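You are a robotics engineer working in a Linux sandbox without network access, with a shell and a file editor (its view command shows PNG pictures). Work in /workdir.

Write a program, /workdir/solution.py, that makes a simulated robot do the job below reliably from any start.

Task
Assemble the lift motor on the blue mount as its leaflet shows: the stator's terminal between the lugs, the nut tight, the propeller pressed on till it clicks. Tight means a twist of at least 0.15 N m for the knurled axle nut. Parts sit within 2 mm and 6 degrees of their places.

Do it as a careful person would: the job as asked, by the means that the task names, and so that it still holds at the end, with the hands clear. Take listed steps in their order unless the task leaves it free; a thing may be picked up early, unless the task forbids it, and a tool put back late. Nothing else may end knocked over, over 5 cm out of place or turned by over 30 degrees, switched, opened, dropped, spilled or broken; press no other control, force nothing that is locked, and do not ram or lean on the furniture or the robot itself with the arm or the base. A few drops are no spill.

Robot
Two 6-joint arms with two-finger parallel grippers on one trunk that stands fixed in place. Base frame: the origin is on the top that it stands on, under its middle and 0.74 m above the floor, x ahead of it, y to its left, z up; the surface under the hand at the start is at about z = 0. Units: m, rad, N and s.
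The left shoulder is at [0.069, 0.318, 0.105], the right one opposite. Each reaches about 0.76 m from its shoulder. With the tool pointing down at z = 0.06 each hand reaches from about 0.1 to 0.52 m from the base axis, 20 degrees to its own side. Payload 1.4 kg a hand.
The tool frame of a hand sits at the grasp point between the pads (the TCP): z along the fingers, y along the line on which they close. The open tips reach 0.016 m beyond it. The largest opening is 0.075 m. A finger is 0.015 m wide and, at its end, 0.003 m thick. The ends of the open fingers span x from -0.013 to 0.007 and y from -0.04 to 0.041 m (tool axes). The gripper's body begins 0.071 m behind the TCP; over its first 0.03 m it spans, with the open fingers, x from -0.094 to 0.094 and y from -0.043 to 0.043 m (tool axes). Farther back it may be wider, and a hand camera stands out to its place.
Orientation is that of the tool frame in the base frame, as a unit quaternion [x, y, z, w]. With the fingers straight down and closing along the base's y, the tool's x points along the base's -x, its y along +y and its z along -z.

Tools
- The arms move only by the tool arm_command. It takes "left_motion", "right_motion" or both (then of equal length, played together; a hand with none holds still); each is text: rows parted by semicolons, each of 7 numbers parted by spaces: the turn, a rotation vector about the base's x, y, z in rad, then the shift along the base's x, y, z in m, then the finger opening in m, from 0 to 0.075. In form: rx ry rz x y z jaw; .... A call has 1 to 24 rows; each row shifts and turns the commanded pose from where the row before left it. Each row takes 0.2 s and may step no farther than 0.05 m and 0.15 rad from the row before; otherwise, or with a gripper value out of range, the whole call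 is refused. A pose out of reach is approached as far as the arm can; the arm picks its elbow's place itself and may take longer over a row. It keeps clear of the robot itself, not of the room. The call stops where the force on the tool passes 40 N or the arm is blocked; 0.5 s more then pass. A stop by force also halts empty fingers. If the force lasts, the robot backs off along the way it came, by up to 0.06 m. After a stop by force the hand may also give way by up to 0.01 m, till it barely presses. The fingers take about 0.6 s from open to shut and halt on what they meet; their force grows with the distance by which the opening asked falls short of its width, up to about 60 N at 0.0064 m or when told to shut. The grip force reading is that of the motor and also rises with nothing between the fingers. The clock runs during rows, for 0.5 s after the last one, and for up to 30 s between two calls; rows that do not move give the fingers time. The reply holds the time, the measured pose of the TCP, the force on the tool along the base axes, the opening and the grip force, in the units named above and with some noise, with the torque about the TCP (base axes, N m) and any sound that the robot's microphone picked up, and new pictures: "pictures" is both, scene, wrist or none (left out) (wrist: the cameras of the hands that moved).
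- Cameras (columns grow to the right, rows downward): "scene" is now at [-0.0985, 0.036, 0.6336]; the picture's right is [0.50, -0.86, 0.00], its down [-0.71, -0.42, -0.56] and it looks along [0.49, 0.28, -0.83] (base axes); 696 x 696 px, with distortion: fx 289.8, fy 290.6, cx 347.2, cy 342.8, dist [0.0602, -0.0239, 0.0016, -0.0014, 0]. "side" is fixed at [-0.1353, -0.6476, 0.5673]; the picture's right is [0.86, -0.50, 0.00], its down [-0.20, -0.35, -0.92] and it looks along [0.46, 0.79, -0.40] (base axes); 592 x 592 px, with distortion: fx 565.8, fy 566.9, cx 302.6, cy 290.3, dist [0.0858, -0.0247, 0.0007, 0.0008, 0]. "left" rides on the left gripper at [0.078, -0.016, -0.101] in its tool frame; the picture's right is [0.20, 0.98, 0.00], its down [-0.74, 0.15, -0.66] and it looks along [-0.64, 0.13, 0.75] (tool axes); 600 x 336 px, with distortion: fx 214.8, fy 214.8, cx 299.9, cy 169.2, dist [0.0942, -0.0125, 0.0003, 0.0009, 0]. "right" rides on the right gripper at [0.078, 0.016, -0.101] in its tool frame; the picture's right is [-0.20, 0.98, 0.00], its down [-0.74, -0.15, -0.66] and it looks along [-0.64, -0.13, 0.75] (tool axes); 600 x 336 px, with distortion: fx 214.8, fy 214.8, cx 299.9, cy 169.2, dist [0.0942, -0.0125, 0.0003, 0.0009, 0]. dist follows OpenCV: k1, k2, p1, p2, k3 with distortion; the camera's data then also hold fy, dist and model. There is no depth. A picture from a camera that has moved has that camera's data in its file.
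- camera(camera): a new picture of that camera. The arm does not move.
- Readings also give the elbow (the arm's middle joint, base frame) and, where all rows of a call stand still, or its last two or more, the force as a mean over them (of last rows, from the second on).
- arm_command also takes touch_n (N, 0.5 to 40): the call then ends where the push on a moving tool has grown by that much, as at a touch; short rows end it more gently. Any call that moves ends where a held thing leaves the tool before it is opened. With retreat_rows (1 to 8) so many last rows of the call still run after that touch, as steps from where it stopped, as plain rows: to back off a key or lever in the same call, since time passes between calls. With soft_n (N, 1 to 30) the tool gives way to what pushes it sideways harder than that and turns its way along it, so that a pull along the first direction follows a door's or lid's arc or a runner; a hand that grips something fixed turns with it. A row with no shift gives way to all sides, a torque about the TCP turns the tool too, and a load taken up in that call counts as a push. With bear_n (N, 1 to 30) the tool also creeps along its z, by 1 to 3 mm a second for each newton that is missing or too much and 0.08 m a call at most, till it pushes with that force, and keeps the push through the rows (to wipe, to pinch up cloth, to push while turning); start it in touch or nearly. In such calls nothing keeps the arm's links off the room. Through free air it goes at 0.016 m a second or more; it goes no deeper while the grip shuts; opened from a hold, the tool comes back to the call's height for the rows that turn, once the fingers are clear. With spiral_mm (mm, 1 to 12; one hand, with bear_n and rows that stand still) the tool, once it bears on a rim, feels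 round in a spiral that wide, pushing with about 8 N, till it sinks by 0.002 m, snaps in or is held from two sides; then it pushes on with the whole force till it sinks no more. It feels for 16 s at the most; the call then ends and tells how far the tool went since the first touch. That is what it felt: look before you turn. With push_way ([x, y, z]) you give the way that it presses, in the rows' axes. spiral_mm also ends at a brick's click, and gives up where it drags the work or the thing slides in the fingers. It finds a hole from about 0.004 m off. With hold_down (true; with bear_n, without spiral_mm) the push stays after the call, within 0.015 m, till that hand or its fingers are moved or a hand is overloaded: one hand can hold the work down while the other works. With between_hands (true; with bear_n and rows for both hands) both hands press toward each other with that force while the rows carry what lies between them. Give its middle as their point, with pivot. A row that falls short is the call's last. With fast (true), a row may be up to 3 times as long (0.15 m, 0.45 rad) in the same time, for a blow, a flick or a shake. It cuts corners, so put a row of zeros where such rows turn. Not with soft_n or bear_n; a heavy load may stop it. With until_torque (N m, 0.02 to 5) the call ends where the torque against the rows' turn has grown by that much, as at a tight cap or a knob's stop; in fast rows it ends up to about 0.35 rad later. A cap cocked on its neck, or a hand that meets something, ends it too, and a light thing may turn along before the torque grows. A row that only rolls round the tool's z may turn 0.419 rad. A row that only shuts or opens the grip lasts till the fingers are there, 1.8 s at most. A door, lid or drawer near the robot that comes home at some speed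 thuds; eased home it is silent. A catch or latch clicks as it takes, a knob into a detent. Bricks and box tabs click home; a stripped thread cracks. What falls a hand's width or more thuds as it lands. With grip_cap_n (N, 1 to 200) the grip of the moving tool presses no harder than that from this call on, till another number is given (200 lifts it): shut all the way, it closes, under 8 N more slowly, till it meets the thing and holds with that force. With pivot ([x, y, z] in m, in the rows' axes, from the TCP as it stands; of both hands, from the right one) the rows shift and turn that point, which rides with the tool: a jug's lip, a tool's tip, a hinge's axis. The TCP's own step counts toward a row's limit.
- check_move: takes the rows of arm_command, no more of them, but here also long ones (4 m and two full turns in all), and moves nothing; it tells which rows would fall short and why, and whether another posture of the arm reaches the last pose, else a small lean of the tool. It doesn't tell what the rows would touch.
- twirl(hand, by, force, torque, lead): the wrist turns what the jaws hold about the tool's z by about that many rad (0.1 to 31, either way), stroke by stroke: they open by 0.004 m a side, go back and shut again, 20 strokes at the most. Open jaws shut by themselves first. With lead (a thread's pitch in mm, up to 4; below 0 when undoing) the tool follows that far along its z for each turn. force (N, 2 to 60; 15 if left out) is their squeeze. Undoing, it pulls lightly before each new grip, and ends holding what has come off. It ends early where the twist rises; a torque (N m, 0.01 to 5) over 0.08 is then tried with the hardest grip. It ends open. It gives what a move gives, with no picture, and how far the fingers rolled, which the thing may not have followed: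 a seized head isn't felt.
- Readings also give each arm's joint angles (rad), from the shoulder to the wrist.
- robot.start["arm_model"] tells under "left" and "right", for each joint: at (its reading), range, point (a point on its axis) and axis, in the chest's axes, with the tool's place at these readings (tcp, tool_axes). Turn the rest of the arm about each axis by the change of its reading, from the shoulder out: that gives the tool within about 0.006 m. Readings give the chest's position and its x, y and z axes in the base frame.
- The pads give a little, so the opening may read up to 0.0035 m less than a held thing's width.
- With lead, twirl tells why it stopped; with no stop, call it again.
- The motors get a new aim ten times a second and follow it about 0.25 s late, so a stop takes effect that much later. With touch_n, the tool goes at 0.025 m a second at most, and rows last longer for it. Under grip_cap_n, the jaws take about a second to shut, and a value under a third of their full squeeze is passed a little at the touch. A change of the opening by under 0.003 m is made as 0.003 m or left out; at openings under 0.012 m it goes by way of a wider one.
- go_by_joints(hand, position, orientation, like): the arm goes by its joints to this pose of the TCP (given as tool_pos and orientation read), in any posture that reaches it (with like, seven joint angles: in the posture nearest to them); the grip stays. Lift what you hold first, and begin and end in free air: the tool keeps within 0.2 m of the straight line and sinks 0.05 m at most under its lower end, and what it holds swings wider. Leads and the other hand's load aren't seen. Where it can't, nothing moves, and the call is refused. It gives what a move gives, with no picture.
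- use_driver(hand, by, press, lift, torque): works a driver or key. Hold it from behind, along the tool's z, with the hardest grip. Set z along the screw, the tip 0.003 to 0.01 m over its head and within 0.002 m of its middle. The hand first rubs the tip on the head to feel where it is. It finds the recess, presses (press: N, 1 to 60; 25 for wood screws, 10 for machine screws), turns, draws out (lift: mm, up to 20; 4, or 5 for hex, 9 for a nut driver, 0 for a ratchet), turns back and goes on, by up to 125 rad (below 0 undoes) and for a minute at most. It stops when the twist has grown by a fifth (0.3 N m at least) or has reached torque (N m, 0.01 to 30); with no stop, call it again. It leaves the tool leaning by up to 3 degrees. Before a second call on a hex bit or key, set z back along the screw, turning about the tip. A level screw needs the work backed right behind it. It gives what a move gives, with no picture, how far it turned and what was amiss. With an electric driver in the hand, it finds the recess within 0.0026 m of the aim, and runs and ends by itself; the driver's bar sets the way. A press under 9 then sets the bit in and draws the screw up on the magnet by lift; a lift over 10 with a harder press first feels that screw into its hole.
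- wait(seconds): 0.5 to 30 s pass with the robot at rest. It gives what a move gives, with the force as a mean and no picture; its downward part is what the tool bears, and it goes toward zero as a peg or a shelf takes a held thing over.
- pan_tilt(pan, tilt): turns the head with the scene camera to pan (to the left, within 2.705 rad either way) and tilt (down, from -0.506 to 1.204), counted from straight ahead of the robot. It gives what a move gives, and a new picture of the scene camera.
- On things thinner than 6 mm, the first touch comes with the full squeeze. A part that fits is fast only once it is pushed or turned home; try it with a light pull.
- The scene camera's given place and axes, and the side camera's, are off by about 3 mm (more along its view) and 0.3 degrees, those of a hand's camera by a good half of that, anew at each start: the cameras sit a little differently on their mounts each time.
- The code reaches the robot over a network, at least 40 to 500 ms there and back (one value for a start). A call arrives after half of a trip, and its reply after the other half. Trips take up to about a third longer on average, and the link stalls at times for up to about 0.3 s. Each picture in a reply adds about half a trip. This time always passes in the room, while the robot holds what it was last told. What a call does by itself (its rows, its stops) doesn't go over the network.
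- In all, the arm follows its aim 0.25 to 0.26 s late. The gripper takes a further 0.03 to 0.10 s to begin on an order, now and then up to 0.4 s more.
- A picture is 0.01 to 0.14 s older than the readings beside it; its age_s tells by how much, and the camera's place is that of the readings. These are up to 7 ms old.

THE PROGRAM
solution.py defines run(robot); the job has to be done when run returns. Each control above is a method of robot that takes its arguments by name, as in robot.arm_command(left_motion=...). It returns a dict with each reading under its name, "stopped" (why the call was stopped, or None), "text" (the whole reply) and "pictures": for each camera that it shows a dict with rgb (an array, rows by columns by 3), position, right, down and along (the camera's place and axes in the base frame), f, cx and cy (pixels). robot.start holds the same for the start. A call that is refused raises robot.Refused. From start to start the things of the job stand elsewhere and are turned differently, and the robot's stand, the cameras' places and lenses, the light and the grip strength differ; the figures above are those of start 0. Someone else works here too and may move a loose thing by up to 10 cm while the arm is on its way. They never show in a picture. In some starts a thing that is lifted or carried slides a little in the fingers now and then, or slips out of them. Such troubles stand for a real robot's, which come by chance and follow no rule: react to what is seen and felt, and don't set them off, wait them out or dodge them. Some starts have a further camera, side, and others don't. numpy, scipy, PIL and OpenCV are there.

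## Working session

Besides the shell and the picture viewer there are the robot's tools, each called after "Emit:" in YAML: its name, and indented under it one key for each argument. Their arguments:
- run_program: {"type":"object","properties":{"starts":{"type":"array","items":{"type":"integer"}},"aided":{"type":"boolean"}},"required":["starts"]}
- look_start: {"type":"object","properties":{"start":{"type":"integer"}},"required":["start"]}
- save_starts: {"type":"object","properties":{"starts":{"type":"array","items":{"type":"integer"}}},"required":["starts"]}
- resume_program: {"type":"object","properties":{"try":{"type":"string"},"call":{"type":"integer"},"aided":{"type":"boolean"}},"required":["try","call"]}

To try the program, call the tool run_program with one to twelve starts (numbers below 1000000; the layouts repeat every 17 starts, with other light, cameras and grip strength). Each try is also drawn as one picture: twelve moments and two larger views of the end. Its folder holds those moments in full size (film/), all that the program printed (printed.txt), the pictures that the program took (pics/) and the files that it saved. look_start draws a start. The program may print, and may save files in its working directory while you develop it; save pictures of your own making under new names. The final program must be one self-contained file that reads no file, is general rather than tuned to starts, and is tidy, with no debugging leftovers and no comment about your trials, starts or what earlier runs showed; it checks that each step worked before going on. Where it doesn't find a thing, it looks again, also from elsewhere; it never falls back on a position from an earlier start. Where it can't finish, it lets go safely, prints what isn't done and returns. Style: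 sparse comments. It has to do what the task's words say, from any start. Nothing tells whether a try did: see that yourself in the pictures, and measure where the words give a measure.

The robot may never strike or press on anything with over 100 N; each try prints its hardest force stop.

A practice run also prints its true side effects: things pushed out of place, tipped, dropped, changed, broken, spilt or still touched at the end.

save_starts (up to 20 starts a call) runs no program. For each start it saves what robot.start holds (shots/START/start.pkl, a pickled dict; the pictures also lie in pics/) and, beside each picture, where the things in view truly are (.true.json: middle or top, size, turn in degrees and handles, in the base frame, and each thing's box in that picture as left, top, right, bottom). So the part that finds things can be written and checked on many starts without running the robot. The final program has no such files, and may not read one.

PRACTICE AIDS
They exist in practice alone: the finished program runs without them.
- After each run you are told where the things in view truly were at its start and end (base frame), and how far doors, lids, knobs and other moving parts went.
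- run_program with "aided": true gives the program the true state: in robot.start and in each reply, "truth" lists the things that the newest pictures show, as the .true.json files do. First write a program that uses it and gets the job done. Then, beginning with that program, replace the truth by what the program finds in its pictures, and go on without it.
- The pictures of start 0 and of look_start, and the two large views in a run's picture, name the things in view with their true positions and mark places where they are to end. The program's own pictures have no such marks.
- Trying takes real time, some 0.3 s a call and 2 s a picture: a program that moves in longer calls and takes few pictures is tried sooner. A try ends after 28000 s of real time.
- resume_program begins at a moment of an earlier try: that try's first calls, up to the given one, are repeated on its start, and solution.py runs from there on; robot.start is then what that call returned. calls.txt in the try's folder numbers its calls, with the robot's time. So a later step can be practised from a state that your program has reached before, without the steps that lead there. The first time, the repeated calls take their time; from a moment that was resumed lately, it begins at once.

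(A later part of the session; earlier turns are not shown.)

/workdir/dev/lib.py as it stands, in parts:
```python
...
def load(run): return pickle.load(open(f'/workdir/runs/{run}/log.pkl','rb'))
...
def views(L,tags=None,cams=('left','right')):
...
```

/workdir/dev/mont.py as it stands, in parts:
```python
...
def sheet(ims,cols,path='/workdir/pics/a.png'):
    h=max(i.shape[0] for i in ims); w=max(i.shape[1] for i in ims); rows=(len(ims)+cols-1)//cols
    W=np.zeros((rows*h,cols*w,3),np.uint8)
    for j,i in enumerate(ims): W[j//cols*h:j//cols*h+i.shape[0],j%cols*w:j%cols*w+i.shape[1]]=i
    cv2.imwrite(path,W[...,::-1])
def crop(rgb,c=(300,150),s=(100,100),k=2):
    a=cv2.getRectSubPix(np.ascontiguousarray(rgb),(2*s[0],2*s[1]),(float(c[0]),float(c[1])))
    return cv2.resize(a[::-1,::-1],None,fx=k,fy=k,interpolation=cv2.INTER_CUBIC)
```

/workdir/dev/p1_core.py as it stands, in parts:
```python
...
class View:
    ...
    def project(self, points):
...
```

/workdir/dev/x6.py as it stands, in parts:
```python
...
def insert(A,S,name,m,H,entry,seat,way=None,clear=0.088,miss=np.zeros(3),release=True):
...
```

```bash
cd /workdir/dev && cat p1_core.py p2_arm.py | head -400; cat dbg.py
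```

```text
"""Assemble the lift motor: bearing, spacer, bearing, stator, bell, nut, propeller."""
import functools
import itertools
import re
from contextlib import suppress

import cv2
import numpy as np
from scipy.ndimage import map_coordinates, uniform_filter1d
from scipy.optimize import least_squares
from scipy.spatial.transform import Rotation

UP = np.array([0.0, 0.0, 1.0])
DOWN = np.diag([-1.0, 1.0, -1.0])
OPEN = 0.075
norm = np.linalg.norm
# A finger's corners in tool axes, with y counted outward from its pad.
FINGER = np.array([(x, y, z) for z, back, thick in ((0.0165, -0.004, 0.003), (-0.015, -0.022, 0.010),
                                                    (-0.04, -0.05, 0.021), (-0.054, -0.092, 0.027),
                                                    (-0.075, -0.092, 0.027))
                   for x in (0.0075, back) for y in (0, thick)])
# The underside of the gripper's body, and the camera.
HAND = np.array([(x, y, -0.071) for x in np.linspace(-0.094, 0.02, 5) for y in (-0.043, 0, 0.043)]
                + [(x, y, z) for x, z in ((0.06, -0.09), (0.094, -0.085), (0.11, -0.105)) for y in (-0.035, 0, 0.035)])


class Mishap(Exception):
    """Something went wrong that is worth another try."""


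class Trouble(Exception):
    """The job can't go on."""


def rot(vector):
    return cv2.Rodrigues(np.asarray(vector, float))[0]


def rotvec(matrix):
    return Rotation.from_matrix(matrix).as_rotvec()


def wrap(angle, period=2 * np.pi):
    return (angle + period / 2) % period - period / 2


def flat(angle):
    return np.stack([np.cos(angle), np.sin(angle), 0 * angle], -1)


def bearing_of(vector):
    return np.arctan2(vector[1], vector[0])


def attitude(heading, pitch):
    """Tool axes: the camera faces `heading` and the fingers lean that way by `pitch`."""
    return rot(heading * UP) @ rot([0, -pitch, 0]) @ DOWN


def heading_of(R):
    return bearing_of(np.cross(R[:, 1], UP))


def tilted(axis):
    """The least turn that takes the vertical to this axis."""
    return rot(np.cross(UP, axis) / np.sinc(np.arccos(min(axis[2], 1.0)) / np.pi))


def fingers(gap):
    return [(FINGER + [0, gap / 2, 0]) * [1, side, 1] for side in (1, -1)]


def hand_points(gap):
    return np.concatenate([HAND] + [np.linspace(finger[:-4], finger[4:], 4).reshape(-1, 3) for finger in fingers(gap)])


def sample(image, uv):
    if image.ndim == 3:
        return np.stack([sample(layer, uv) for layer in np.moveaxis(image, 2, 0)], -1)
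    return map_coordinates(image, [uv[..., 1], uv[..., 0]], order=1, mode="nearest")


def blur(image, sigma):
    return cv2.GaussianBlur(image, (0, 0), sigma)


class Chain:
    """Kinematics of one arm."""

    def __init__(self, start, side):
        model = start["arm_model"][side]
        self.used = [i for i, axis in enumerate(model["axis"]) if norm(axis) > 0.5]
        chest = np.array(start["chest position"])
        self.at = np.array(model["at"])[self.used]
        self.limits = np.array(model["range"])[self.used]
        self.points = np.array(model["point"])[self.used] + chest
        axes = np.array(model["axis"])[self.used]
        self.axes = axes / norm(axes, axis=1)[:, None]
        self.tcp = np.array(model["tcp"]) + chest
        self.tool = Rotation.from_matrix(np.array(model["tool_axes"]).T).as_matrix()

    def links(self, q):
        R, t, axes, points = np.eye(3), np.zeros(3), [], []
        for axis, point, angle in zip(self.axes, self.points, q - self.at):
            axes.append(R @ axis)
            points.append(R @ point + t)
            R = R @ rot(axis * angle)
            t = points[-1] - R @ point
        return R @ self.tcp + t, R @ self.tool, np.array(axes), np.array(points)

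    def pose(self, q):
        return self.links(q)[:2]

    def jacobian(self, q, point=None):
        p, _, axes, points = self.links(q)
        return np.vstack([np.cross(axes, (p if point is None else point) - points).T, axes.T])

    def solve(self, p, R, q):
        for _ in range(30):
            here, turned, axes, points = self.links(q)
            miss = np.r_[p - here, rotvec(R @ turned.T)]
            if np.abs(miss).max() < 3e-5:
                return q
            J = np.vstack([np.cross(axes, here - points).T, axes.T])
            step = np.linalg.solve(J.T @ J + 1e-5 * np.eye(6), J.T @ miss)
            q = q + step * min(1.0, 0.5 / np.abs(step).max())
        return None

    def loads(self, q):
        """Rough gravity torque on each joint, in N m."""
        p, _, axes, points = self.links(q)
        masses = [(2, 1.4, (points[1] + points[2]) / 2), (3, 1.0, (points[2] + 2 * points[3]) / 3),
                  (5, 0.9, (points[5] + p) / 2 + (points[5] - p) * 0.4)]
        torque = np.zeros(6)
        for n, mass, centre in masses:
            torque[:n] += (np.cross(centre - points[:n], -9.81 * mass * UP) * axes[:n]).sum(1)
        return torque


class View:
    """A picture and the camera that took it."""

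    def __init__(self, picture):
        self.rgb = picture["rgb"]
        self.t = np.array(picture["position"], float)
        axes = np.array([picture["right"], picture["down"], picture["along"]]).T
        self.R = Rotation.from_matrix(axes).as_matrix()
        self.K = np.array([[picture["f"], 0, picture["cx"]],
                           [0, picture.get("fy", picture["f"]), picture["cy"]], [0, 0, 1]])
        self.dist = np.array(picture.get("dist", np.zeros(5)), float)
        self.hidden = np.zeros(self.rgb.shape[:2], np.float32)
        self.cache = {}

    def project(self, points):
        local = (np.asarray(points) - self.t) @ self.R
        depth = np.maximum(local[..., 2], 1e-3)
        x, y = local[..., 0] / depth, local[..., 1] / depth
        r2 = np.minimum(x * x + y * y, 3.0)
        k1, k2, p1, p2, k3 = self.dist
        gain = 1 + r2 * (k1 + r2 * (k2 + r2 * k3))
        u = x * gain + 2 * p1 * x * y + p2 * (r2 + 2 * x * x)
        v = y * gain + p1 * (r2 + 2 * y * y) + 2 * p2 * x * y
        return np.stack([u * self.K[0, 0] + self.K[0, 2], v * self.K[1, 1] + self.K[1, 2]], -1)

    def rays(self, uv):
        plain = cv2.undistortPoints(np.array(uv, float).reshape(-1, 1, 2), self.K, self.dist).reshape(-1, 2)
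        return np.c_[plain, np.ones(len(plain))] @ self.R.T

    def shows(self, uv, margin=4):
        height, width = self.rgb.shape[:2]
        return ((uv[..., 0] > margin) & (uv[..., 0] < width - 1 - margin) & (uv[..., 1] > margin)
                & (uv[..., 1] < height - 1 - margin) & (sample(self.hidden, uv) < 0.5))

    def hide(self, points):
        """Mark the outline of a convex body as hiding what lies behind it."""
        cv2.fillConvexPoly(self.hidden, cv2.convexHull(self.project(points).round().astype(np.int32)), 1.0)


class Arm:
    """One arm. Poses are true ones: the readings plus errors learnt from views of the mount."""
    # Six joint offsets, the sag of three joints under load, and a shift of the whole arm.
    ERROR_SPREAD = np.array([0.04] * 6 + [0.002, 0.003, 0.008] + [0.004, 0.004, 0.001])
    STIFFNESS = np.array([80, 80, 80, 10, 10, 10])
    # The offset of the commanded pose, each joint's bias, and the share by which its friction is off.
    DRIVE_SPREAD = np.repeat([0.002, 0.004, 0.003, 0.15], [3, 3, 6, 6])
    DRIVE_DRIFT = np.repeat([0.0002, 0, 0.0007, 0.003], [3, 3, 6, 6])
    SCATTER = np.array([0.004, 0.006, 0.007, 0.005, 0.004, 0.008])

    def __init__(self, robot, side):
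        self.robot, self.side = robot, side
        self.chain = Chain(robot.start, side)
        self.base = self.chain.points[0] * [1, 1, 0]
        self.read(robot.start)
        self.jaw = OPEN
        self.command = self.q
        self.bias, self.friction = np.zeros(6), np.ones(6)
        self.doubt = np.diag(self.DRIVE_SPREAD ** 2)
        self.errors = np.zeros(12)
        self.sightings = []
        self.lens_shift = np.zeros(3)
        self.middle = 0.0
        self.sounds = set()
        view = View(robot.start["pictures"][side])
        self.lens_R = self.chain.tool.T @ view.R
        self.lens_t = self.chain.tool.T @ (view.t - self.reading("tool_pos"))
        self.lens_readings = [self.lens_t]

    def reading(self, name):
        return np.array(self.reply[f"{self.side}_{name}"])

    def read(self, reply):
        self.reply = reply
        self.q = self.reading("joint angles")[self.chain.used]

    @property
    def gap(self):
        return float(self.reading("finger_gap"))

    def bent(self, q):
        return q + self.errors[:6] + np.r_[0, self.errors[6:9], 0, 0] * self.chain.loads(q)

    def pose(self, q=None):
        p, R = self.chain.pose(self.bent(self.q if q is None else q))
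        return p + self.errors[9:], R

    def eye(self, q=None):
        p, R = self.pose(q)
        return p + R @ (self.lens_t + self.lens_shift), R @ self.lens_R

    def tool(self, view):
        """The tool's pose that goes with a view's."""
        R = view.R @ self.lens_R.T
        return view.t - R @ (self.lens_t + self.lens_shift), R

    def learn(self, view, point, weight):
        """Fit the errors to one more view. `weight` tells how well its pose is known, taken about `point`."""
        self.sightings.append((view.q, view.t, view.R, point, weight))

        def residuals(errors):
            self.errors, misses = errors, []
            for q, t, R, pivot, weight in self.sightings:
                eye, axes = self.eye(q)
                turn = axes @ R.T
                misses.append(weight @ np.r_[eye + turn @ (pivot - t) - pivot, rotvec(turn)])
            return np.concatenate(misses)

        self.errors = refine(residuals, self.errors, np.zeros(12), self.ERROR_SPREAD, 1.0, robust=False)[0]

    def outward(self, p):
        return bearing_of(p - self.base)

    def solve(self, p, R, seed=None):
        """Motor angles for a true pose, or None if it is out of reach."""
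        if seed is None:
            seed = self.chain.at.copy()
            seed[0] += self.chain.axes[0, 2] * wrap(self.outward(p) - self.outward(self.chain.tcp))
            seed[5] = self.chain.axes[5, 2] * wrap(heading_of(R) - self.outward(p))
        true = self.chain.solve(p - self.errors[9:], R, seed)
        if true is None:
            return None
        q = true - (self.bent(true) - true)
        return q if self.slack(q) > 0 else None

    def slack(self, q):
        low, high = self.chain.limits.T
        return min((q - low).min() - 0.05, (high - q).min() - 0.05, q[2] - 0.25)

    def lean(self, p, R, seed=None):
        """Like solve, but lets the fingers lean outward as far as it takes."""
        axis = np.cross(flat(self.outward(p)), UP)
        for angle in np.arange(0, 1.0, 0.04):
            q = self.solve(p, rot(axis * angle) @ R, seed)
            if q is not None:
                return q
        raise Mishap(f"the {self.side} arm can't reach {p.round(3)}")

    def band(self, q):
        """How far each joint trails its command through friction."""
        shoulder = 0.004 + 0.0025 * abs(self.chain.loads(q)[1])
        return self.friction * [0.005, shoulder, 0.017, 0.012, 0.0098, 0.012]

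    def adapt(self, lead, moved):
        """Kalman filter on where the joints that moved have come to rest."""
        to_joints, trail = np.linalg.inv(self.chain.jacobian(self.q)), lead * self.band(self.q)
        H = np.c_[to_joints, np.eye(6), np.diag(trail)][moved]
        gain = self.doubt @ H.T @ np.linalg.inv(H @ self.doubt @ H.T + np.diag(self.SCATTER[moved] ** 2))
        change = gain @ np.clip(self.command - self.q - self.bias - trail, -0.025, 0.025)[moved]
        self.doubt += np.diag(self.DRIVE_DRIFT ** 2) - gain @ H @ self.doubt
        self.command = self.command - to_joints @ change[:6]
        self.bias += change[6:12]
        self.friction *= 1 + change[12:]

    def send(self, commands, **options):
        rows = []
        p0, R0 = self.chain.pose(self.command)
        for command in commands:
            p1, R1 = self.chain.pose(command)
            turn, shift = rotvec(R1 @ R0.T), p1 - p0
            n = int(max(norm(turn) / 0.148, norm(shift) / 0.049)) + 1
            rows += [" ".join(f"{v:.6f}" for v in [*turn / n, *shift / n, self.jaw])] * n
            p0, R0 = p1, R1
        for i in range(0, len(rows), 24):
            self.read(self.robot.arm_command(**{self.side + "_motion": "; ".join(rows[i:i + 24])}, **options))
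            self.sounds.update(re.findall("[a-z]+", str(self.reply.get("heard"))))
            if self.reply["stopped"] or "out of reach" in self.reply["text"]:
                self.command = self.q
                self.doubt[:6] = self.doubt[:, :6] = 0
                self.doubt[:6, :6] = np.diag(self.DRIVE_SPREAD[:6] ** 2)
                return False
        self.command = commands[-1]
        return True

    def follow(self, path, rest=1, free=True, **options):
        """Run through motor angles, leading each joint by its friction."""
        start = last = self.q
        lead = np.clip((self.command - start - self.bias) / self.band(start), -1, 1)
        commands = []
        for q in path:
            lead = np.where(np.abs(q - last) > 4e-4, np.sign(q - last), lead * 0.5)
            commands.append(q + self.bias + lead * self.band(q))
            last = q
        done = self.send(commands + commands[-1:] * rest, **options)
        if done and free and rest and np.abs(last - self.q).max() < 0.05:
            self.adapt(lead, (np.abs(lead) == 1) & (lead * (self.q - start) > -0.002))
        return done

    def line(self, p, R, step, twist):
        """Motor angles along a path that is straight unless it has to curve round the arm's base."""
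        p0, R0 = self.pose()
        a0, a1 = self.outward(p0), self.outward(p)
        r0, r1 = norm((p0 - self.base)[:2]), norm((p - self.base)[:2])
        rolls, tilts = [], []
        for angle, axes in ((a0, R0), (a1, R)):
            heading = heading_of(axes)
            rolls.append(wrap(heading - angle))
            tilts.append(rotvec(rot(-heading * UP) @ axes @ DOWN))
        swing = wrap(a1 - a0)
        length = norm([swing * (r0 + r1) / 2, r1 - r0, p[2] - p0[2]])
        turn = abs(swing + rolls[1] - rolls[0]) + norm(tilts[1] - tilts[0])
        n = int(max(length / step, turn / twist)) + 1
        path, q = [], self.q
        for s in np.arange(1, n + 1) / n:
            angle, shares = a0 + s * swing, np.array([1 - s, s])
            chord = np.sinc(swing / np.pi) / (shares * np.sinc(shares * swing / np.pi) / [r0, r1]).sum()
            point = self.base + flat(angle) * max(chord, min(r0, r1, 0.22)) + UP * (p0[2] + s * (p[2] - p0[2]))
            heading = angle + rolls[0] + s * (rolls[1] - rolls[0])
            q = self.lean(point, rot(heading * UP) @ rot(tilts[0] + s * (tilts[1] - tilts[0])) @ DOWN, q)
            path.append(q)
        return path

    def move(self, p, R, step=0.03, twist=0.13, **options):
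        return self.follow(self.line(np.asarray(p, float), R, step, twist), **options)

    def levers(self, point):
        """How far a point of the tool moves for each joint's turn."""
        return self.chain.jacobian(self.bent(self.q), point - self.errors[9:])[:3]

    def nudge(self, point, shift):
        """Shift a point of the tool a little, with few joints: the wrist's are the finest."""
        q, joints = self.q.copy(), [3, 4] if abs(shift[2]) < 0.002 else [1, 3, 4]
        q[joints] += np.linalg.solve(self.levers(point)[:len(joints), joints], shift[:len(joints)])
        return self.follow([q], rest=2)

    def twist_off(self, rise):
        """Rise while turning to and fro, so that the held part comes loose from what it sits on."""
        (p, R), path, swing = self.pose(), [self.q], min(0.2, 1.98 - abs(self.q[5]))
        for s in np.arange(1, 31) / 30:
            path.append(self.lean(p + UP * rise * s, rot(UP * swing * np.sin(6 * np.pi * s)) @ R, path[-1]))
        return self.follow(path[1:], free=False)

    def press(self, point, force):
        """Push straight down at a point of the tool."""
        give = -self.levers(point)[2] / self.STIFFNESS
        return self.follow([self.q + give * f for f in np.linspace(max(force - 6, 1), force, 3)], rest=2, free=False)

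    def relax(self):
        self.send([self.q + self.bias] * 2)

    def grip(self, opening):
        self.jaw = float(np.clip(opening, 0, OPEN))
        self.send([self.command] * 2)

    def look(self):
        view = View(self.robot.camera(camera=self.side)["pictures"][self.side])
        p, R = self.chain.pose(self.q)
        self.lens_readings.append(R.T @ (view.t - p))
        R = view.R @ self.lens_R.T
        self.q = view.q = self.chain.solve(view.t - R @ np.median(self.lens_readings, axis=0), R, self.q)
        return self.mask(view)

    def mask(self, view):
        view.t, view.R = self.lens_t + self.lens_shift, self.lens_R
        palm = np.array([(x, y, z) for x in (0.01, -0.05) for y in (-0.045, 0.045) for z in (-0.06, -0.1)])
        for body in fingers(self.gap) + [palm]:
            view.hide(np.maximum(body, [-0.045, -1, -1]))
        view.t, view.R = self.eye(view.q)
        return view


import pickle
np.set_printoptions(precision=4, suppress=True, linewidth=170)
LOG, TAG, JOB = [], [''], []
class Spy:
    def __init__(s, robot): s.r = robot; s.start = robot.start; s.Refused = robot.Refused
    def __getattr__(s, name):
        f = getattr(s.r, name)
        def call(**kw):
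            import sys
            fr = fr0 = sys._getframe(1); names = []
            while fr is not None and len(names) < 9: names.append(fr.f_code.co_name); fr = fr.f_back
            r = f(**kw)
            cmd = fr0.f_locals.get('commands') if name == 'arm_command' else None
            j = JOB[0] if JOB else None
            e = dict(call=name, kw=kw, r=r, tag=(STEPS[min(len(j.done), 6)].shape.name + ':' + '<'.join(n for n in names if n not in ('look', 'send', 'follow', 'move', 'run', 'assemble', 'fit'))) if j else TAG[0])
            if cmd is not None: e['cmd'] = np.array(cmd); e['side'] = fr0.f_locals['self'].side; e['goal'] = fr0.f_back.f_locals.get('last')
            if name == 'camera':
                e['cam'] = kw['camera']
                for a in j.arms if j else []:
                    if a.side == kw['camera']: e['cal'] = (a.errors.copy(), a.lens_shift.copy())
            if j and j.mount: e['mount'] = (j.mount.centre, j.mount.yaw)
            if j: e['held'] = j.held and (j.held.top.copy(), j.held.axis.copy()); e['done'] = len(j.done)
            if j:
                pl = lambda p: p and (p.top.copy(), p.axis.copy(), p.way)
                e['state'] = dict(arms=[dict(errors=a.errors.copy(), sightings=list(a.sightings), bias=a.bias.copy(), friction=a.friction.copy(), lens_readings=list(a.lens_readings[-15:]), lens_shift=a.lens_shift.copy(), middle=a.middle) for a in j.arms], arm=j.arm.side, pegs=list(j.pegs), held=pl(j.held), last_seen=pl(j.last_seen), heading=j.heading, felt=j.felt, taken=j.taken and (pl(j.taken[0]), j.taken[1]))
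            LOG.append(e)
            x = [l for l in r['text'].split('\n') if not l.startswith(('left_', 'right_', 'clock', 'chest', 'head', 'left joints', 'right joints', 'stops so', 'taken', 'fingers rolled', 'strokes'))]
            if x: OUT.append('   ! %d %s %s' % (len(LOG), name, x))
            return r
        return call
OUT = []
def dump(robot):
    pickle.dump([dict(call='start', r=robot.start)] + LOG, open('log.pkl', 'wb')); open('notes.txt', 'w').write('\n'.join(OUT) + '\n')
    print('calls', len(LOG), 'clock', [e['r']['clock'] for e in LOG if 'clock' in e['r']][-1:], [l[:90] for l in OUT if 'MISHAP' in l or '!' in l and 'snap' not in l and 'torque grew' not in l][:12])
def truth(r, name): return [t for t in r.get('truth', []) if name in t['name'] and 'leaf' not in t['name']]
def true(shape, place):
    T = truth([e for e in LOG if 'cam' in e][-1]['r'], {'bearing': 'ball', 'bell': 'rotor bell'}.get(shape.name, shape.name))
    if not T: return ''
    t = min(T, key=lambda t: norm(np.array(t['centre']) - place.top))
    return 'T(%d %d z%d-%d t%s y%s)' % (*[round(v * 1000) for v in t['centre'][:2] + t['foot_top_z']], t['tilt'], t['yaw'])
def note(*a):
    def f(v):
        if isinstance(v, np.ndarray): return '[' + ' '.join('%.1f' % x for x in v * 1000) + ']'
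        if isinstance(v, (float, np.floating)): return '%.3f' % v
        return str(v)
    OUT.append('%d ' % len(LOG) + ' '.join(f(v) for v in a))
```

```bash
cd /workdir && sed -n 1,150p dev/p3_vis.py; cat /tmp/a2.py; cat /tmp/f5.py; ls runs | tail -30; cat dev/mont.py
```

```text
def tint(view, name):
    """A colour feature of the picture, white-balanced on its grey parts."""
    if "rgb" not in view.cache:
        rgb = view.rgb.astype(np.float32)
        pixels = rgb[::4, ::4].reshape(-1, 3)
        level = pixels.mean(1)
        pale = pixels[(level > np.percentile(level, 45)) & (np.ptp(pixels, axis=1) < 0.3 * level)]
        pale = pale if len(pale) > 200 else pixels
        cast = np.median(pale / pale.mean(1, keepdims=True), axis=0)
        view.cache["rgb"] = rgb / (cast * np.percentile(pale.mean(1), 30))
    if name not in view.cache:
        r, g, b = np.moveaxis(blur(view.cache["rgb"], 0.6), 2, 0)
        level = (r + g + b) / 3
        view.cache[name] = {
            "light": lambda: level,
            "dark": lambda: -np.minimum(np.max([r, g, b], axis=0), 0.9),
            "blue": lambda: b - r,
            "red": lambda: r - (g + b) / 2,
            "yellow": lambda: (r + g) / 2 - b,
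            "green": lambda: g - r,
            "brass": lambda: (g - b) / (level + 0.3),
            "any": lambda: np.log(np.dstack([r, g, b]) + 0.2) / 1.7,
        }[name]()
    return view.cache[name]


def normals(view, points, tangents, outwards):
    uv = view.project(points)
    along = view.project(points + tangents * 1e-4) - uv
    across = np.c_[along[:, 1], -along[:, 0]] / (norm(along, axis=1)[:, None] + 1e-12)
    side = (across * (view.project(points + outwards * 1e-4) - uv)).sum(1)
    return uv, across * np.where(side < 0, -1, 1)[:, None]


def contrast(image, inner, outer):
    """How far the image falls between two places; with several layers, how much it changes."""
    fall = sample(image, inner) - sample(image, outer)
    return norm(fall, axis=-1) if image.ndim == 3 else fall


def seek_edges(image, uv, across, reach):
    """The steepest fall of the image along each normal: its place and its height."""
    steps = np.arange(-reach - 1, reach + 1.01, 0.25)
    line = uv[:, None] + steps[None, :, None] * across[:, None]
    fall = contrast(image, line[:, :-8], line[:, 8:])
    best = fall.argmax(1)
    rows, k = np.arange(len(uv)), np.clip(best, 1, fall.shape[1] - 2)
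    a, b, c = fall[rows, k - 1], fall[rows, k], fall[rows, k + 1]
    offset = steps[4 + k] + 0.25 * np.clip((a - c) / np.minimum(2 * (a - 2 * b + c), -1e-9), -1, 1)
    return uv + offset[:, None] * across, np.where(best == k, b, 0)


def refine(residuals, x, prior, spread, scale, robust=True, rounds=3):
    """Gauss-Newton. Returns the estimate, the information in the data, and the residuals."""
    weight = np.diag(1 / np.asarray(spread) ** 2)
    for _ in range(rounds):
        r = residuals(x)
        J = np.array([(residuals(x + d) - r) / 1e-5 for d in np.eye(len(x)) * 1e-5]).T
        w = 1 / (1 + (r / scale) ** 2) ** 2 / (2 * scale) ** 2 if robust else np.full(len(r), scale ** -2)
        information = J.T @ (J * w[:, None])
        x = x - np.linalg.solve(information + weight, J.T @ (r * w) + weight @ (x - prior))
    return x, information, residuals(x)


class Mount:
    """The blue mount. Heights are above the bench."""
    HALF, PLATE_NEAR, PLATE_FAR = 0.050, 0.003, 0.0054
    SCREW, SCREW_TOP = 0.040, 0.01055
    FLANGE_R, FLANGE = 0.03115, 0.0301
    TIP = 0.0702

    def __init__(self, centre, yaw):
        self.centre, self.yaw = np.array([centre[0], centre[1], 0.0]), yaw
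        self.tip = self.centre + UP * self.TIP

    def outline(self, eye):
        """Points on the borders of the blue area, with the way out of it."""
        points, outwards = [], []
        for way in flat(self.yaw + np.arange(4) * np.pi / 2):
            z = self.PLATE_NEAR if (eye - self.centre) @ way > self.HALF else self.PLATE_FAR
            for s in np.linspace(-0.04, 0.04, 27):
                points.append(way * self.HALF + np.cross(UP, way) * s + UP * z)
                outwards.append(way)
        for way in flat(self.yaw + np.radians(np.arange(-148, 149, 4))):
            points.append(way * self.FLANGE_R + UP * self.FLANGE)
            outwards.append(-way)
        return np.array(points) + self.centre, np.array(outwards)

    def screws(self):
        corners = flat(self.yaw + np.pi / 4 + np.arange(4) * np.pi / 2)
        return self.centre + corners * self.SCREW * np.sqrt(2) + UP * self.SCREW_TOP

    def align(self, view, reach):
        """Turn the view so that the plate's outline lies roughly on the blue area."""
        blue = np.clip(tint(view, "blue") / (tint(view, "light") + 0.1) / 0.6, 0, 1)
        mask = np.full(blue.shape, 0, np.float32)
        corners = self.centre + flat(self.yaw + np.pi / 4 + np.arange(4) * np.pi / 2) * self.HALF * np.sqrt(2)
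        rim = np.concatenate([np.linspace(corners[i - 1], corners[i], 6) for i in range(4)]) + UP * self.PLATE_FAR
        flange = self.centre + flat(np.arange(0, 6.28, 0.2)) * self.FLANGE_R + UP * self.FLANGE
        cv2.fillPoly(mask, [view.project(rim).round().astype(np.int32)], 1.0)
        cv2.fillPoly(mask, [view.project(flange).round().astype(np.int32)], 0.0)
        padded = cv2.copyMakeBorder(blue.astype(np.float32) - 0.3, *[reach] * 4, cv2.BORDER_CONSTANT, value=0)
        dv, du = np.unravel_index(cv2.matchTemplate(padded, mask, cv2.TM_CCORR).argmax(), (2 * reach + 1,) * 2)
        uv = view.project(self.centre)
        seen, aimed = view.rays([uv + [du - reach, dv - reach], uv])
        view.R = rot(np.cross(seen / norm(seen), aimed / norm(aimed))) @ view.R

    def track(self, view, shift, turn):
        """Correct the view's pose against the mount, from a guess good to `shift` and `turn`."""
        pivot, t0, R0 = self.tip, view.t.copy(), view.R.copy()

        def place(x):
            view.R, view.t = rot(x[3:]) @ R0, pivot + x[:3] + rot(x[3:]) @ (t0 - pivot)

        self.align(view, int(np.clip(2000 * shift + 300 * turn, 8, 60)))
        x = np.r_[0.0, 0.0, 0.0, rotvec(view.R @ R0.T)]
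        x[:3] = t0 - pivot - rot(x[3:]) @ (t0 - pivot)
        blue, light = tint(view, "blue"), tint(view, "light")
        pits = blur(light, 2.0) - blur(light, 0.5)
        grid = np.stack(np.meshgrid(*[np.arange(-2, 2.01, 0.2)] * 2), -1).reshape(-1, 2)
        for reach in (10, 6, 3, 2, 1.5):
            place(x)
            points, outwards = self.outline(view.t)
            uv, across = normals(view, points, np.cross(UP, outwards), outwards)
            found, fall = seek_edges(blue, uv, across, reach)
            beyond = found + 3 * across
            good = (view.shows(uv) & (fall > 0.16) & (sample(light, beyond) > (0.5 if reach > 3 else 0.38))
                    & (np.abs(sample(blue, beyond)) < 0.2))
            heads, seen = [], []
            for screw in self.screws() if reach < 3 else []:
                near = view.project(screw) + grid
                depth = map_coordinates(pits, near.T[::-1], order=3, prefilter=False, mode="nearest")
                if view.shows(near).all() and depth.max() > 0.06 and np.abs(grid[depth.argmax()]).max() < 1.9:
                    heads.append(screw)
                    seen.append(near[depth.argmax()])

            def residuals(x):
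                place(x)
                edges = ((view.project(points[good]) - found[good]) * across[good]).sum(1)
                dots = (view.project(np.reshape(heads, (-1, 3))) - np.reshape(seen, (-1, 2))).ravel()
                return np.r_[edges, dots, dots, dots, dots]

            x, information, r = refine(residuals, x, np.zeros(6), [shift] * 3 + [turn] * 3, max(0.5, reach / 4))
        doubt = np.linalg.inv(information + np.eye(6)) + np.diag([0.0005] * 3 + [0.003] * 3) ** 2
        view.weight = np.linalg.cholesky(np.linalg.inv(doubt)).T
        view.support = int((np.abs(r[:good.sum()]) < 0.6).sum())
        view.debug = (found[good], np.reshape(seen, (-1, 2)), r)
        return view.support >= 27
import sys; sys.path.insert(0,'/workdir/dev')
from lib import *
import lib
L=load('049_start188')
arms,V=views(L[:900]); V={v.i:v for v in V}
N=[l.split() for l in open('/workdir/runs/049_start188/notes.txt')]
calls=[int(w[0]) for w in N if len(w)>1 and w[1]=='lies']
def axes(spec): return [flat(a)*np.sin(t)+UP*np.cos(t) for t,c in spec for a in np.arange(c)*2*np.pi/c]
old=((0, 1), (0.45, 8), (np.pi / 2, 18), (1.9, 14), (2.7, 8), (np.pi, 1))
for c in calls:
    if not all(i in V for i in (c-4,c-2,c)): continue
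    vs=[V[i] for i in (c-4,c-2,c)]
    T=[t for t in vs[0].e['r']['truth'] if 'knurled' in t['name']]
    w=[w for w in N if w[0]==str(c) and w[1]=='lies'][0]
    mid=np.array([float(w[3][1:]),float(w[4]),16])/1000
    near = T and norm(np.array(T[0]['centre'][:2])-[0.009,0]-mid[:2])<0.03
    if not near and c%3: continue
    out=[]
    for spec in (old,old+((0.91,14),)):
        lib.AXES[:]=axes(spec)
        s,m,a,_=how_it_lies(vs,NUT,mid); out.append('%.3f %s t%.0f az%.0f'%(s,(m*1000).round(),np.degrees(np.arccos(a[2])),np.degrees(bearing_of(a))))
    print(c,out,(T[0]['tilt'],T[0]['yaw']) if near else 'none')
import sys; sys.path.insert(0,'/workdir/dev')
from lib import *
C=pickle.load(open('/tmp/fallen.pkl','rb')); SH={s.shape.name:s.shape for s in STEPS}; ims=[]
rnd=np.random.default_rng(0)
for k in C:
    t0=time.time(); sh=SH[k['name']]
    s,m,a=how_it_lies(k['views'],sh,k['c']+np.r_[rnd.normal(0,.005,2),0])
    print(k['run'],k['name'],k['tilt'],k['truth']['yaw'],'| %.2f'%s,(m-k['c'])*1000,'tilt %.0f az %.0f'%(np.degrees(np.arccos(np.clip(a[2],-1,1))),np.degrees(bearing_of(a))),'%.1fs'%(time.time()-t0))
    for v in k['views']:
        h=40 if k['name'] in('propeller','bell') else 20
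        I=crop(v.rgb,v.project(m),(h,h),40//h).copy(); P=paint(v,sh,m,a,h)[:-1,:-1]
        ims+= [I,cv2.resize((P[::-1,::-1]*150).astype(np.uint8),I.shape[:2],interpolation=cv2.INTER_NEAREST)]
sheet(ims,18)
048_start175
048_start176
048_start177
048_start178
048_start179
048_start180
049_start181
049_start182
049_start183
049_start184
049_start185
049_start186
049_start187
049_start188
049_start189
049_start190
049_start191
049_start192
050_start193
050_start194
050_start195
050_start196
050_start197
050_start198
050_start199
050_start200
050_start201
050_start202
050_start203
050_start204
import pickle,sys,numpy as np,cv2
def pics(run,tag=None):
    L=pickle.load(open(f'/workdir/runs/{run}/log.pkl','rb'))
    return [e for e in L if 'cam' in e and (tag is None or e['tag'] in tag)]
def im(e): return e['r']['pictures'][e['cam']]
def sheet(ims,cols,path='/workdir/pics/a.png'):
    h=max(i.shape[0] for i in ims); w=max(i.shape[1] for i in ims); rows=(len(ims)+cols-1)//cols
    W=np.zeros((rows*h,cols*w,3),np.uint8)
    for j,i in enumerate(ims): W[j//cols*h:j//cols*h+i.shape[0],j%cols*w:j%cols*w+i.shape[1]]=i
    cv2.imwrite(path,W[...,::-1])
def crop(rgb,c=(300,150),s=(100,100),k=2):
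    a=cv2.getRectSubPix(np.ascontiguousarray(rgb),(2*s[0],2*s[1]),(float(c[0]),float(c[1])))
    return cv2.resize(a[::-1,::-1],None,fx=k,fy=k,interpolation=cv2.INTER_CUBIC)
```

```bash
cd /workdir && sed -n '/== stator 0/,$p' runs/050_start200/notes.txt | head -70; echo ------; sed -n '/== stator 0/,$p' runs/050_start199/notes.txt | head -50; cat runs/050_start200/printed.txt | tail -30
```

```text
139 == stator 0
144 inspect 0.713 0.972 [348.5 -215.8 24.1] [476.6 879.1 -0.9] T(354 -213 z8-30 t0 y151.0)
144 plan right 0.449 0.030 -0.781 0.700
147 measure 0.858 [347.1 -216.0 26.8] [1.1 1.6] [481.5 876.4 -2.0] T(354 -213 z8-30 t0 y151.0)
147  miss [-2.0 -0.8 4.1]
149 measure 0.764 [347.5 -216.8 26.1] [1.3 3.0] [475.3 879.8 -3.2] T(354 -213 z8-30 t0 y151.0)
149  miss [-0.8 -0.6 -0.5]
150 grip 0.049
151  held 0.733 [1.1 -0.4 3.5] [-31.9 2.3] 0.724 [1.1 -0.4 3.6] 
   ! 153 arm_command ['stopped in row 6 (right hand): the held thing left the tool; the commanded pose is now the measured one']
153 MISHAP it slipped out of the fingers
153 == stator 1
157 new 0.535 [320.0 -268.0 22.0]
163 lies 0.539 [311.4 -269.4 4.0] 0.000 0.000 T(310 -281 z0-22 t180 y144.0)
165 inspect 1 0.802 [312.4 -270.6 14.7] [-129.0 -991.6 0.9] T(310 -281 z0-22 t180 y144.0)
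165 plan right 1.242 0.030 1.325 -0.871
168 measure 0.708 [310.8 -269.6 17.1] [-0.2 0.7] [-543.0 -839.7 0.4] T(310 -281 z0-22 t180 y144.0)
168  miss [0.4 1.9 1.9]
170 measure 0.632 [310.8 -269.3 17.3] [-0.3 0.6] [-536.7 -843.8 0.4] T(310 -281 z0-22 t180 y144.0)
170  miss [0.8 1.1 0.4]
171 grip 0.049
172  held 0.642 [-0.5 -0.3 2.6] [-29.2 -3.2] 0.651 [-0.8 -0.4 2.8] 
176  held 0.229 [-1.5 -0.7 2.5] [-33.2 -3.1] 0.294 [-0.1 -0.4 -0.2] 
176  foot 111 [-0.1 0.5 85.7] [8.8 10.4] T(308 1 z85-108 t179 y87.0)
177  held 0.206 [-1.9 -1.2 2.3] [-29.6 0.0] 0.304 [-0.3 -0.4 0.0] 
177  foot 111 [0.5 0.3 85.8] [3.3 11.7] T(308 1 z85-108 t179 y87.0)
179  held 0.695 [-0.6 -0.5 2.4] [-20.2 -0.4] 0.689 [-1.0 -0.5 3.0] 
179  foot 103 [1.2 -2.9 39.8] [3.1 -1.3] T(310 -5 z39-63 t179 y107.0)
181  held 0.500 [-0.7 -0.6 2.6] [-20.9 0.4] 0.490 [-0.7 -0.8 1.9] 
181  foot 95 [-1.6 1.8 39.6] [3.8 4.2] T(307 2 z39-63 t179 y88.0)
183  held 0.486 [-0.7 -0.6 2.6] [-17.7 -0.5] 0.490 [-1.0 -0.6 2.9] 
183  foot 94 [-0.3 1.1 39.4] [-3.1 5.0] T(308 2 z39-62 t179 y88.0)
185  held 0.510 [-0.7 -0.6 2.7] [-14.6 -2.7] 0.495 [-0.9 -0.7 3.0] 
185  foot 96 [0.7 0.5 39.3] [-9.8 6.7] T(309 1 z39-62 t179 y88.0)
186  enter [-0.2 -1.2 -6.2] [-2.7 -4.0 -0.4]
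187  held 0.495 [-0.7 -0.6 2.7] [-11.8 -0.4] 0.431 [-0.7 -0.7 1.7] 
187  foot 91 [0.6 -0.2 30.4] [-2.9 20.6] T(309 1 z30-54 t178 y88.0)
191 axle 0.660 [-0.0 -0.1 51.5] [-999.8 18.6 -0.9] T(309 0 z30-52 t180 y88.0)
191 axle 0.623 [-0.0 -0.1 51.8] [-999.8 21.3 -0.9] T(309 0 z30-52 t180 y88.0)
191 axle 0.066 [0.0 0.0 74.6] [-956.6 291.3 0.4] T(309 0 z30-52 t180 y88.0)
191 == bell 0
194 inspect 0.899 1.000 [101.1 -144.5 19.9] None T(101 -148 z0-28 t0 y122.0)
194 plan right 0.311 0.030 0.800 0.000
197 measure 0.938 [101.5 -144.4 21.1] [-4.1 -15.1] None T(101 -148 z0-28 t0 y122.0)
197  miss [2.1 0.4 1.2]
199 measure 0.948 [102.1 -144.8 22.5] [-1.0 -3.6] None T(101 -148 z0-28 t0 y122.0)
199  miss [0.8 -0.6 1.0]
200 grip 0.057
201  held 0.895 [1.3 -0.7 -2.1] [-38.6 -9.0] 0.884 [1.3 -0.7 -2.2] 
205  held 0.733 [1.3 -0.8 -2.0] [-40.1 -16.4] 0.779 [1.3 -0.8 -1.8] 
205  foot 103 [-2.4 -0.1 85.6] [7.1 -0.9] T(314 -1 z87-116 t0 y51.0)
206  held 0.733 [1.3 -0.8 -1.9] [-41.3 -21.3] 0.733 [1.3 -0.8 -1.9] 
206  foot 104 [-2.5 0.0 85.5] [11.1 -2.9] T(314 0 z87-116 t0 y51.0)
208  held 0.860 [1.3 -0.9 -2.0] [-44.7 -23.5] 0.872 [1.4 -0.8 -2.2] 
208  foot 99 [-0.2 -0.2 64.0] [6.6 2.3] T(316 -1 z65-94 t0 y51.0)
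210  held 0.884 [1.3 -0.8 -2.0] [-45.2 -24.2] 0.884 [1.3 -0.8 -2.0] 
210  foot 100 [0.9 1.2 63.7] [0.3 -4.8] T(317 1 z65-94 t1 y51.0)
212  held 0.849 [1.3 -0.8 -2.0] [-46.5 -22.6] 0.860 [1.3 -0.8 -2.1] 
212  foot 98 [0.4 0.3 64.0] [5.4 0.9] T(317 0 z65-94 t1 y51.0)
213  enter [0.4 -1.4 -3.3] [-2.2 -4.2 -0.7]
214  enter [0.7 -1.0 -7.5] [-0.9 -0.9 0.7]
215  held 0.779 [1.4 -0.8 -2.1] [-45.3 -23.3] 0.779 [1.4 -0.8 -2.1] 
215  foot 97 [-0.1 -0.1 51.0] [24.0 23.3] T(316 0 z52-82 t1 y51.0)
216  lower [-0.7 1.1 50.3] [3.9 3.2 7.3]
217  lower [0.6 1.4 48.4] [1.2 1.9 12.7]
218  lower [2.2 3.9 44.3] [0.3 1.7 11.3]
222 axle 0.250 [0.0 0.0 70.9] None T(319 0 z38-83 t12 y49.0)
222 axle 0.217 [0.0 -0.0 72.8] None T(319 0 z38-83 t12 y49.0)
222 axle 0.056 [-0.0 -0.0 79.2] None T(319 0 z38-83 t12 y49.0)
224 axle 0.234 [0.0 -0.0 70.9] None T(319 0 z38-83 t12 y49.0)
------
128 == stator 0
131 inspect 0.688 0.962 [272.9 -159.1 25.6] [-139.7 990.2 -0.3] T(270 -152 z8-30 t0 y-171.0)
131 plan right 0.815 0.150 -0.444 0.719
134 measure 0.906 [274.0 -158.3 25.9] [0.5 1.5] [-151.3 988.5 -1.4] T(270 -152 z8-30 t0 y-171.0)
134  miss [2.0 1.4 1.1]
136 measure 0.868 [273.3 -157.4 26.0] [0.2 3.7] [-157.4 987.5 -3.6] T(270 -152 z8-30 t0 y-171.0)
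136  miss [0.3 1.1 -0.1]
137 grip 0.049
138  held 0.800 [-1.0 -0.4 3.1] [-148.8 8.4] 0.800 [-0.9 -0.3 2.8] 
   ! 141 arm_command ['stopped in row 10 (right hand): the held thing left the tool; the commanded pose is now the measured one']
141 MISHAP it slipped out of the fingers
141 == stator 1
145 new 0.300 [348.0 -32.0 22.0]
151 lies 0.478 [340.7 -40.7 16.0] 155.484 -109.891 T(332 -39 z-2-37 t20 y-111.0)
152 overturn right 14.512 [339.9 -42.9 21.6] 0.480 0.220 [270.1 -105.9 19.1] 1.320 0.660
155 again 0.431 [0.5 -0.6 -0.3]
157 reach [-0.2 -1.2 23.5] T(332 -39 z-2-37 t19 y-111.0) [340.7 -40.7 16.0]
159 grip 0.000
159 MISHAP the fingers didn't close on it
159 == stator 2
164 new 0.267 [340.0 -24.0 22.0]
170 lies 0.515 [354.1 -36.0 12.0] 160.858 -123.809 T(345 -37 z-2-34 t14 y-100.0)
171 overturn right 16.584 [352.5 -38.4 17.4] 0.250 0.330 [283.9 -112.0 19.1] 1.310 0.660
173 again 0.472 [1.7 -0.2 1.0]
175 reach [-1.5 -2.6 25.7] T(345 -37 z-2-34 t14 y-100.0) [354.1 -36.0 12.0]
177 grip 0.000
177 MISHAP the fingers didn't close on it
177 == stator 3
182 new 0.267 [342.0 -24.0 22.0]
188 lies 0.512 [354.0 -36.0 12.0] 160.858 -123.809 T(345 -37 z-2-34 t14 y-100.0)
189 overturn right 15.185 [351.8 -39.3 16.6] 0.250 0.550 [272.1 -106.0 19.1] 1.310 0.660
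191 again 0.381 [1.4 -0.5 0.8]
193 reach [10.9 9.6 21.1] T(345 -37 z-2-34 t14 y-100.0) [354.0 -36.0 12.0]
195 grip 0.000
195 MISHAP the fingers didn't close on it
195 == stator 4
200 new 0.509 [442.0 -64.0 22.0]
206 lies 0.511 [434.0 -69.1 22.0] 58.770 -15.760 T(345 -37 z-2-34 t14 y-100.0)
207 overturn right 6.985 [433.0 -68.9 28.0] -0.830 0.000 [283.1 -107.2 19.1] 1.620 0.660
210 again 0.520 [1.0 -1.9 1.0]
212 reach [-3.4 -1.4 -5.8] T(345 -37 z-2-34 t14 y-100.0) [434.0 -69.1 22.0]
214 grip 0.056
   ! 216 arm_command ['stopped in row 4 (right hand): the held thing left the tool; the commanded pose is now the measured one']
219 carried 0.000 T(345 -37 z-2-34 t14 y-100.0)
219 MISHAP it slipped out of the fingers
219 == stator 5
225 new 0.569 [444.0 -54.0 22.0]
231 lies 0.507 [449.4 -54.0 16.0] 59.588 0.000 T(345 -37 z-2-34 t14 y-100.0)
232 overturn right 7.072 [447.8 -54.0 21.9] -0.570 0.110 [287.0 -107.3 19.1] 1.610 0.660
235 again 0.548 [-0.6 2.2 -0.7]
Not done: bell, nut, propeller (bell: it isn't on the axle).
calls 503 clock [977.7] ["   ! 153 arm_command ['stopped in row 6 (right hand): the held thing left the tool; the co", '153 MISHAP it slipped out of the fingers', "251 MISHAP it isn't in sight", "283 MISHAP it isn't in sight", "313 MISHAP it isn't on the axle", "344 MISHAP it isn't on the axle", "377 MISHAP it isn't on the axle", "408 MISHAP it isn't on the axle", "439 MISHAP it isn't on the axle", "444 MISHAP it isn't on the axle", "473 MISHAP it isn't on the axle", "503 MISHAP it isn't on the axle"]
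```

```bash
cd /workdir && cat > /tmp/s1.py <<'E'
import sys; sys.path.insert(0,'/workdir/dev')
from lib import *
ims=[]
for run,idx in (('050_start200',(161,163,165,168)),('050_start199',(147,149,151,166))):
    L=load(run); arms,V=views(L[:max(idx)+1]); V={v.i:v for v in V}
    for i in idx:
        if i not in V: print('no',i); continue
        v=V[i]; T=[t for t in v.e['r']['truth'] if 'stator' in t['name']]
        print(run,i,T)
        c=np.array(T[0]['centre']) if T else np.array([0.3,0,0])
        ims.append(crop(v.rgb,v.project(c-[0.009,0,0]),(65,65),3))
sheet(ims,4)
E
python3 /tmp/s1.py
```

```text
050_start200 161 [{'name': 'copper-wound stator', 'centre': [0.31, -0.281, 0.011], 'size': [0.05, 0.066, 0.022], 'yaw': 144.0, 'tilt': 180, 'foot_top_z': [0.0, 0.022]}]
050_start200 163 [{'name': 'copper-wound stator', 'centre': [0.31, -0.281, 0.011], 'size': [0.05, 0.066, 0.022], 'yaw': 144.0, 'tilt': 180, 'foot_top_z': [0.0, 0.022]}]
050_start200 165 [{'name': 'copper-wound stator', 'centre': [0.31, -0.281, 0.011], 'size': [0.05, 0.066, 0.022], 'yaw': 144.0, 'tilt': 180, 'foot_top_z': [0.0, 0.022]}]
050_start200 168 [{'name': 'copper-wound stator', 'centre': [0.31, -0.281, 0.011], 'size': [0.05, 0.066, 0.022], 'yaw': 144.0, 'tilt': 180, 'foot_top_z': [0.0, 0.022]}]
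050_start199 147 [{'name': 'copper-wound stator', 'centre': [0.332, -0.039, 0.017], 'size': [0.05, 0.066, 0.022], 'yaw': -111.0, 'tilt': 20, 'foot_top_z': [-0.002, 0.037]}]
050_start199 149 [{'name': 'copper-wound stator', 'centre': [0.332, -0.039, 0.017], 'size': [0.05, 0.066, 0.022], 'yaw': -111.0, 'tilt': 20, 'foot_top_z': [-0.002, 0.037]}]
050_start199 151 [{'name': 'copper-wound stator', 'centre': [0.332, -0.039, 0.017], 'size': [0.05, 0.066, 0.022], 'yaw': -111.0, 'tilt': 20, 'foot_top_z': [-0.002, 0.037]}]
050_start199 166 [{'name': 'copper-wound stator', 'centre': [0.345, -0.037, 0.016], 'size': [0.05, 0.066, 0.022], 'yaw': -100.0, 'tilt': 14, 'foot_top_z': [-0.002, 0.034]}]
```

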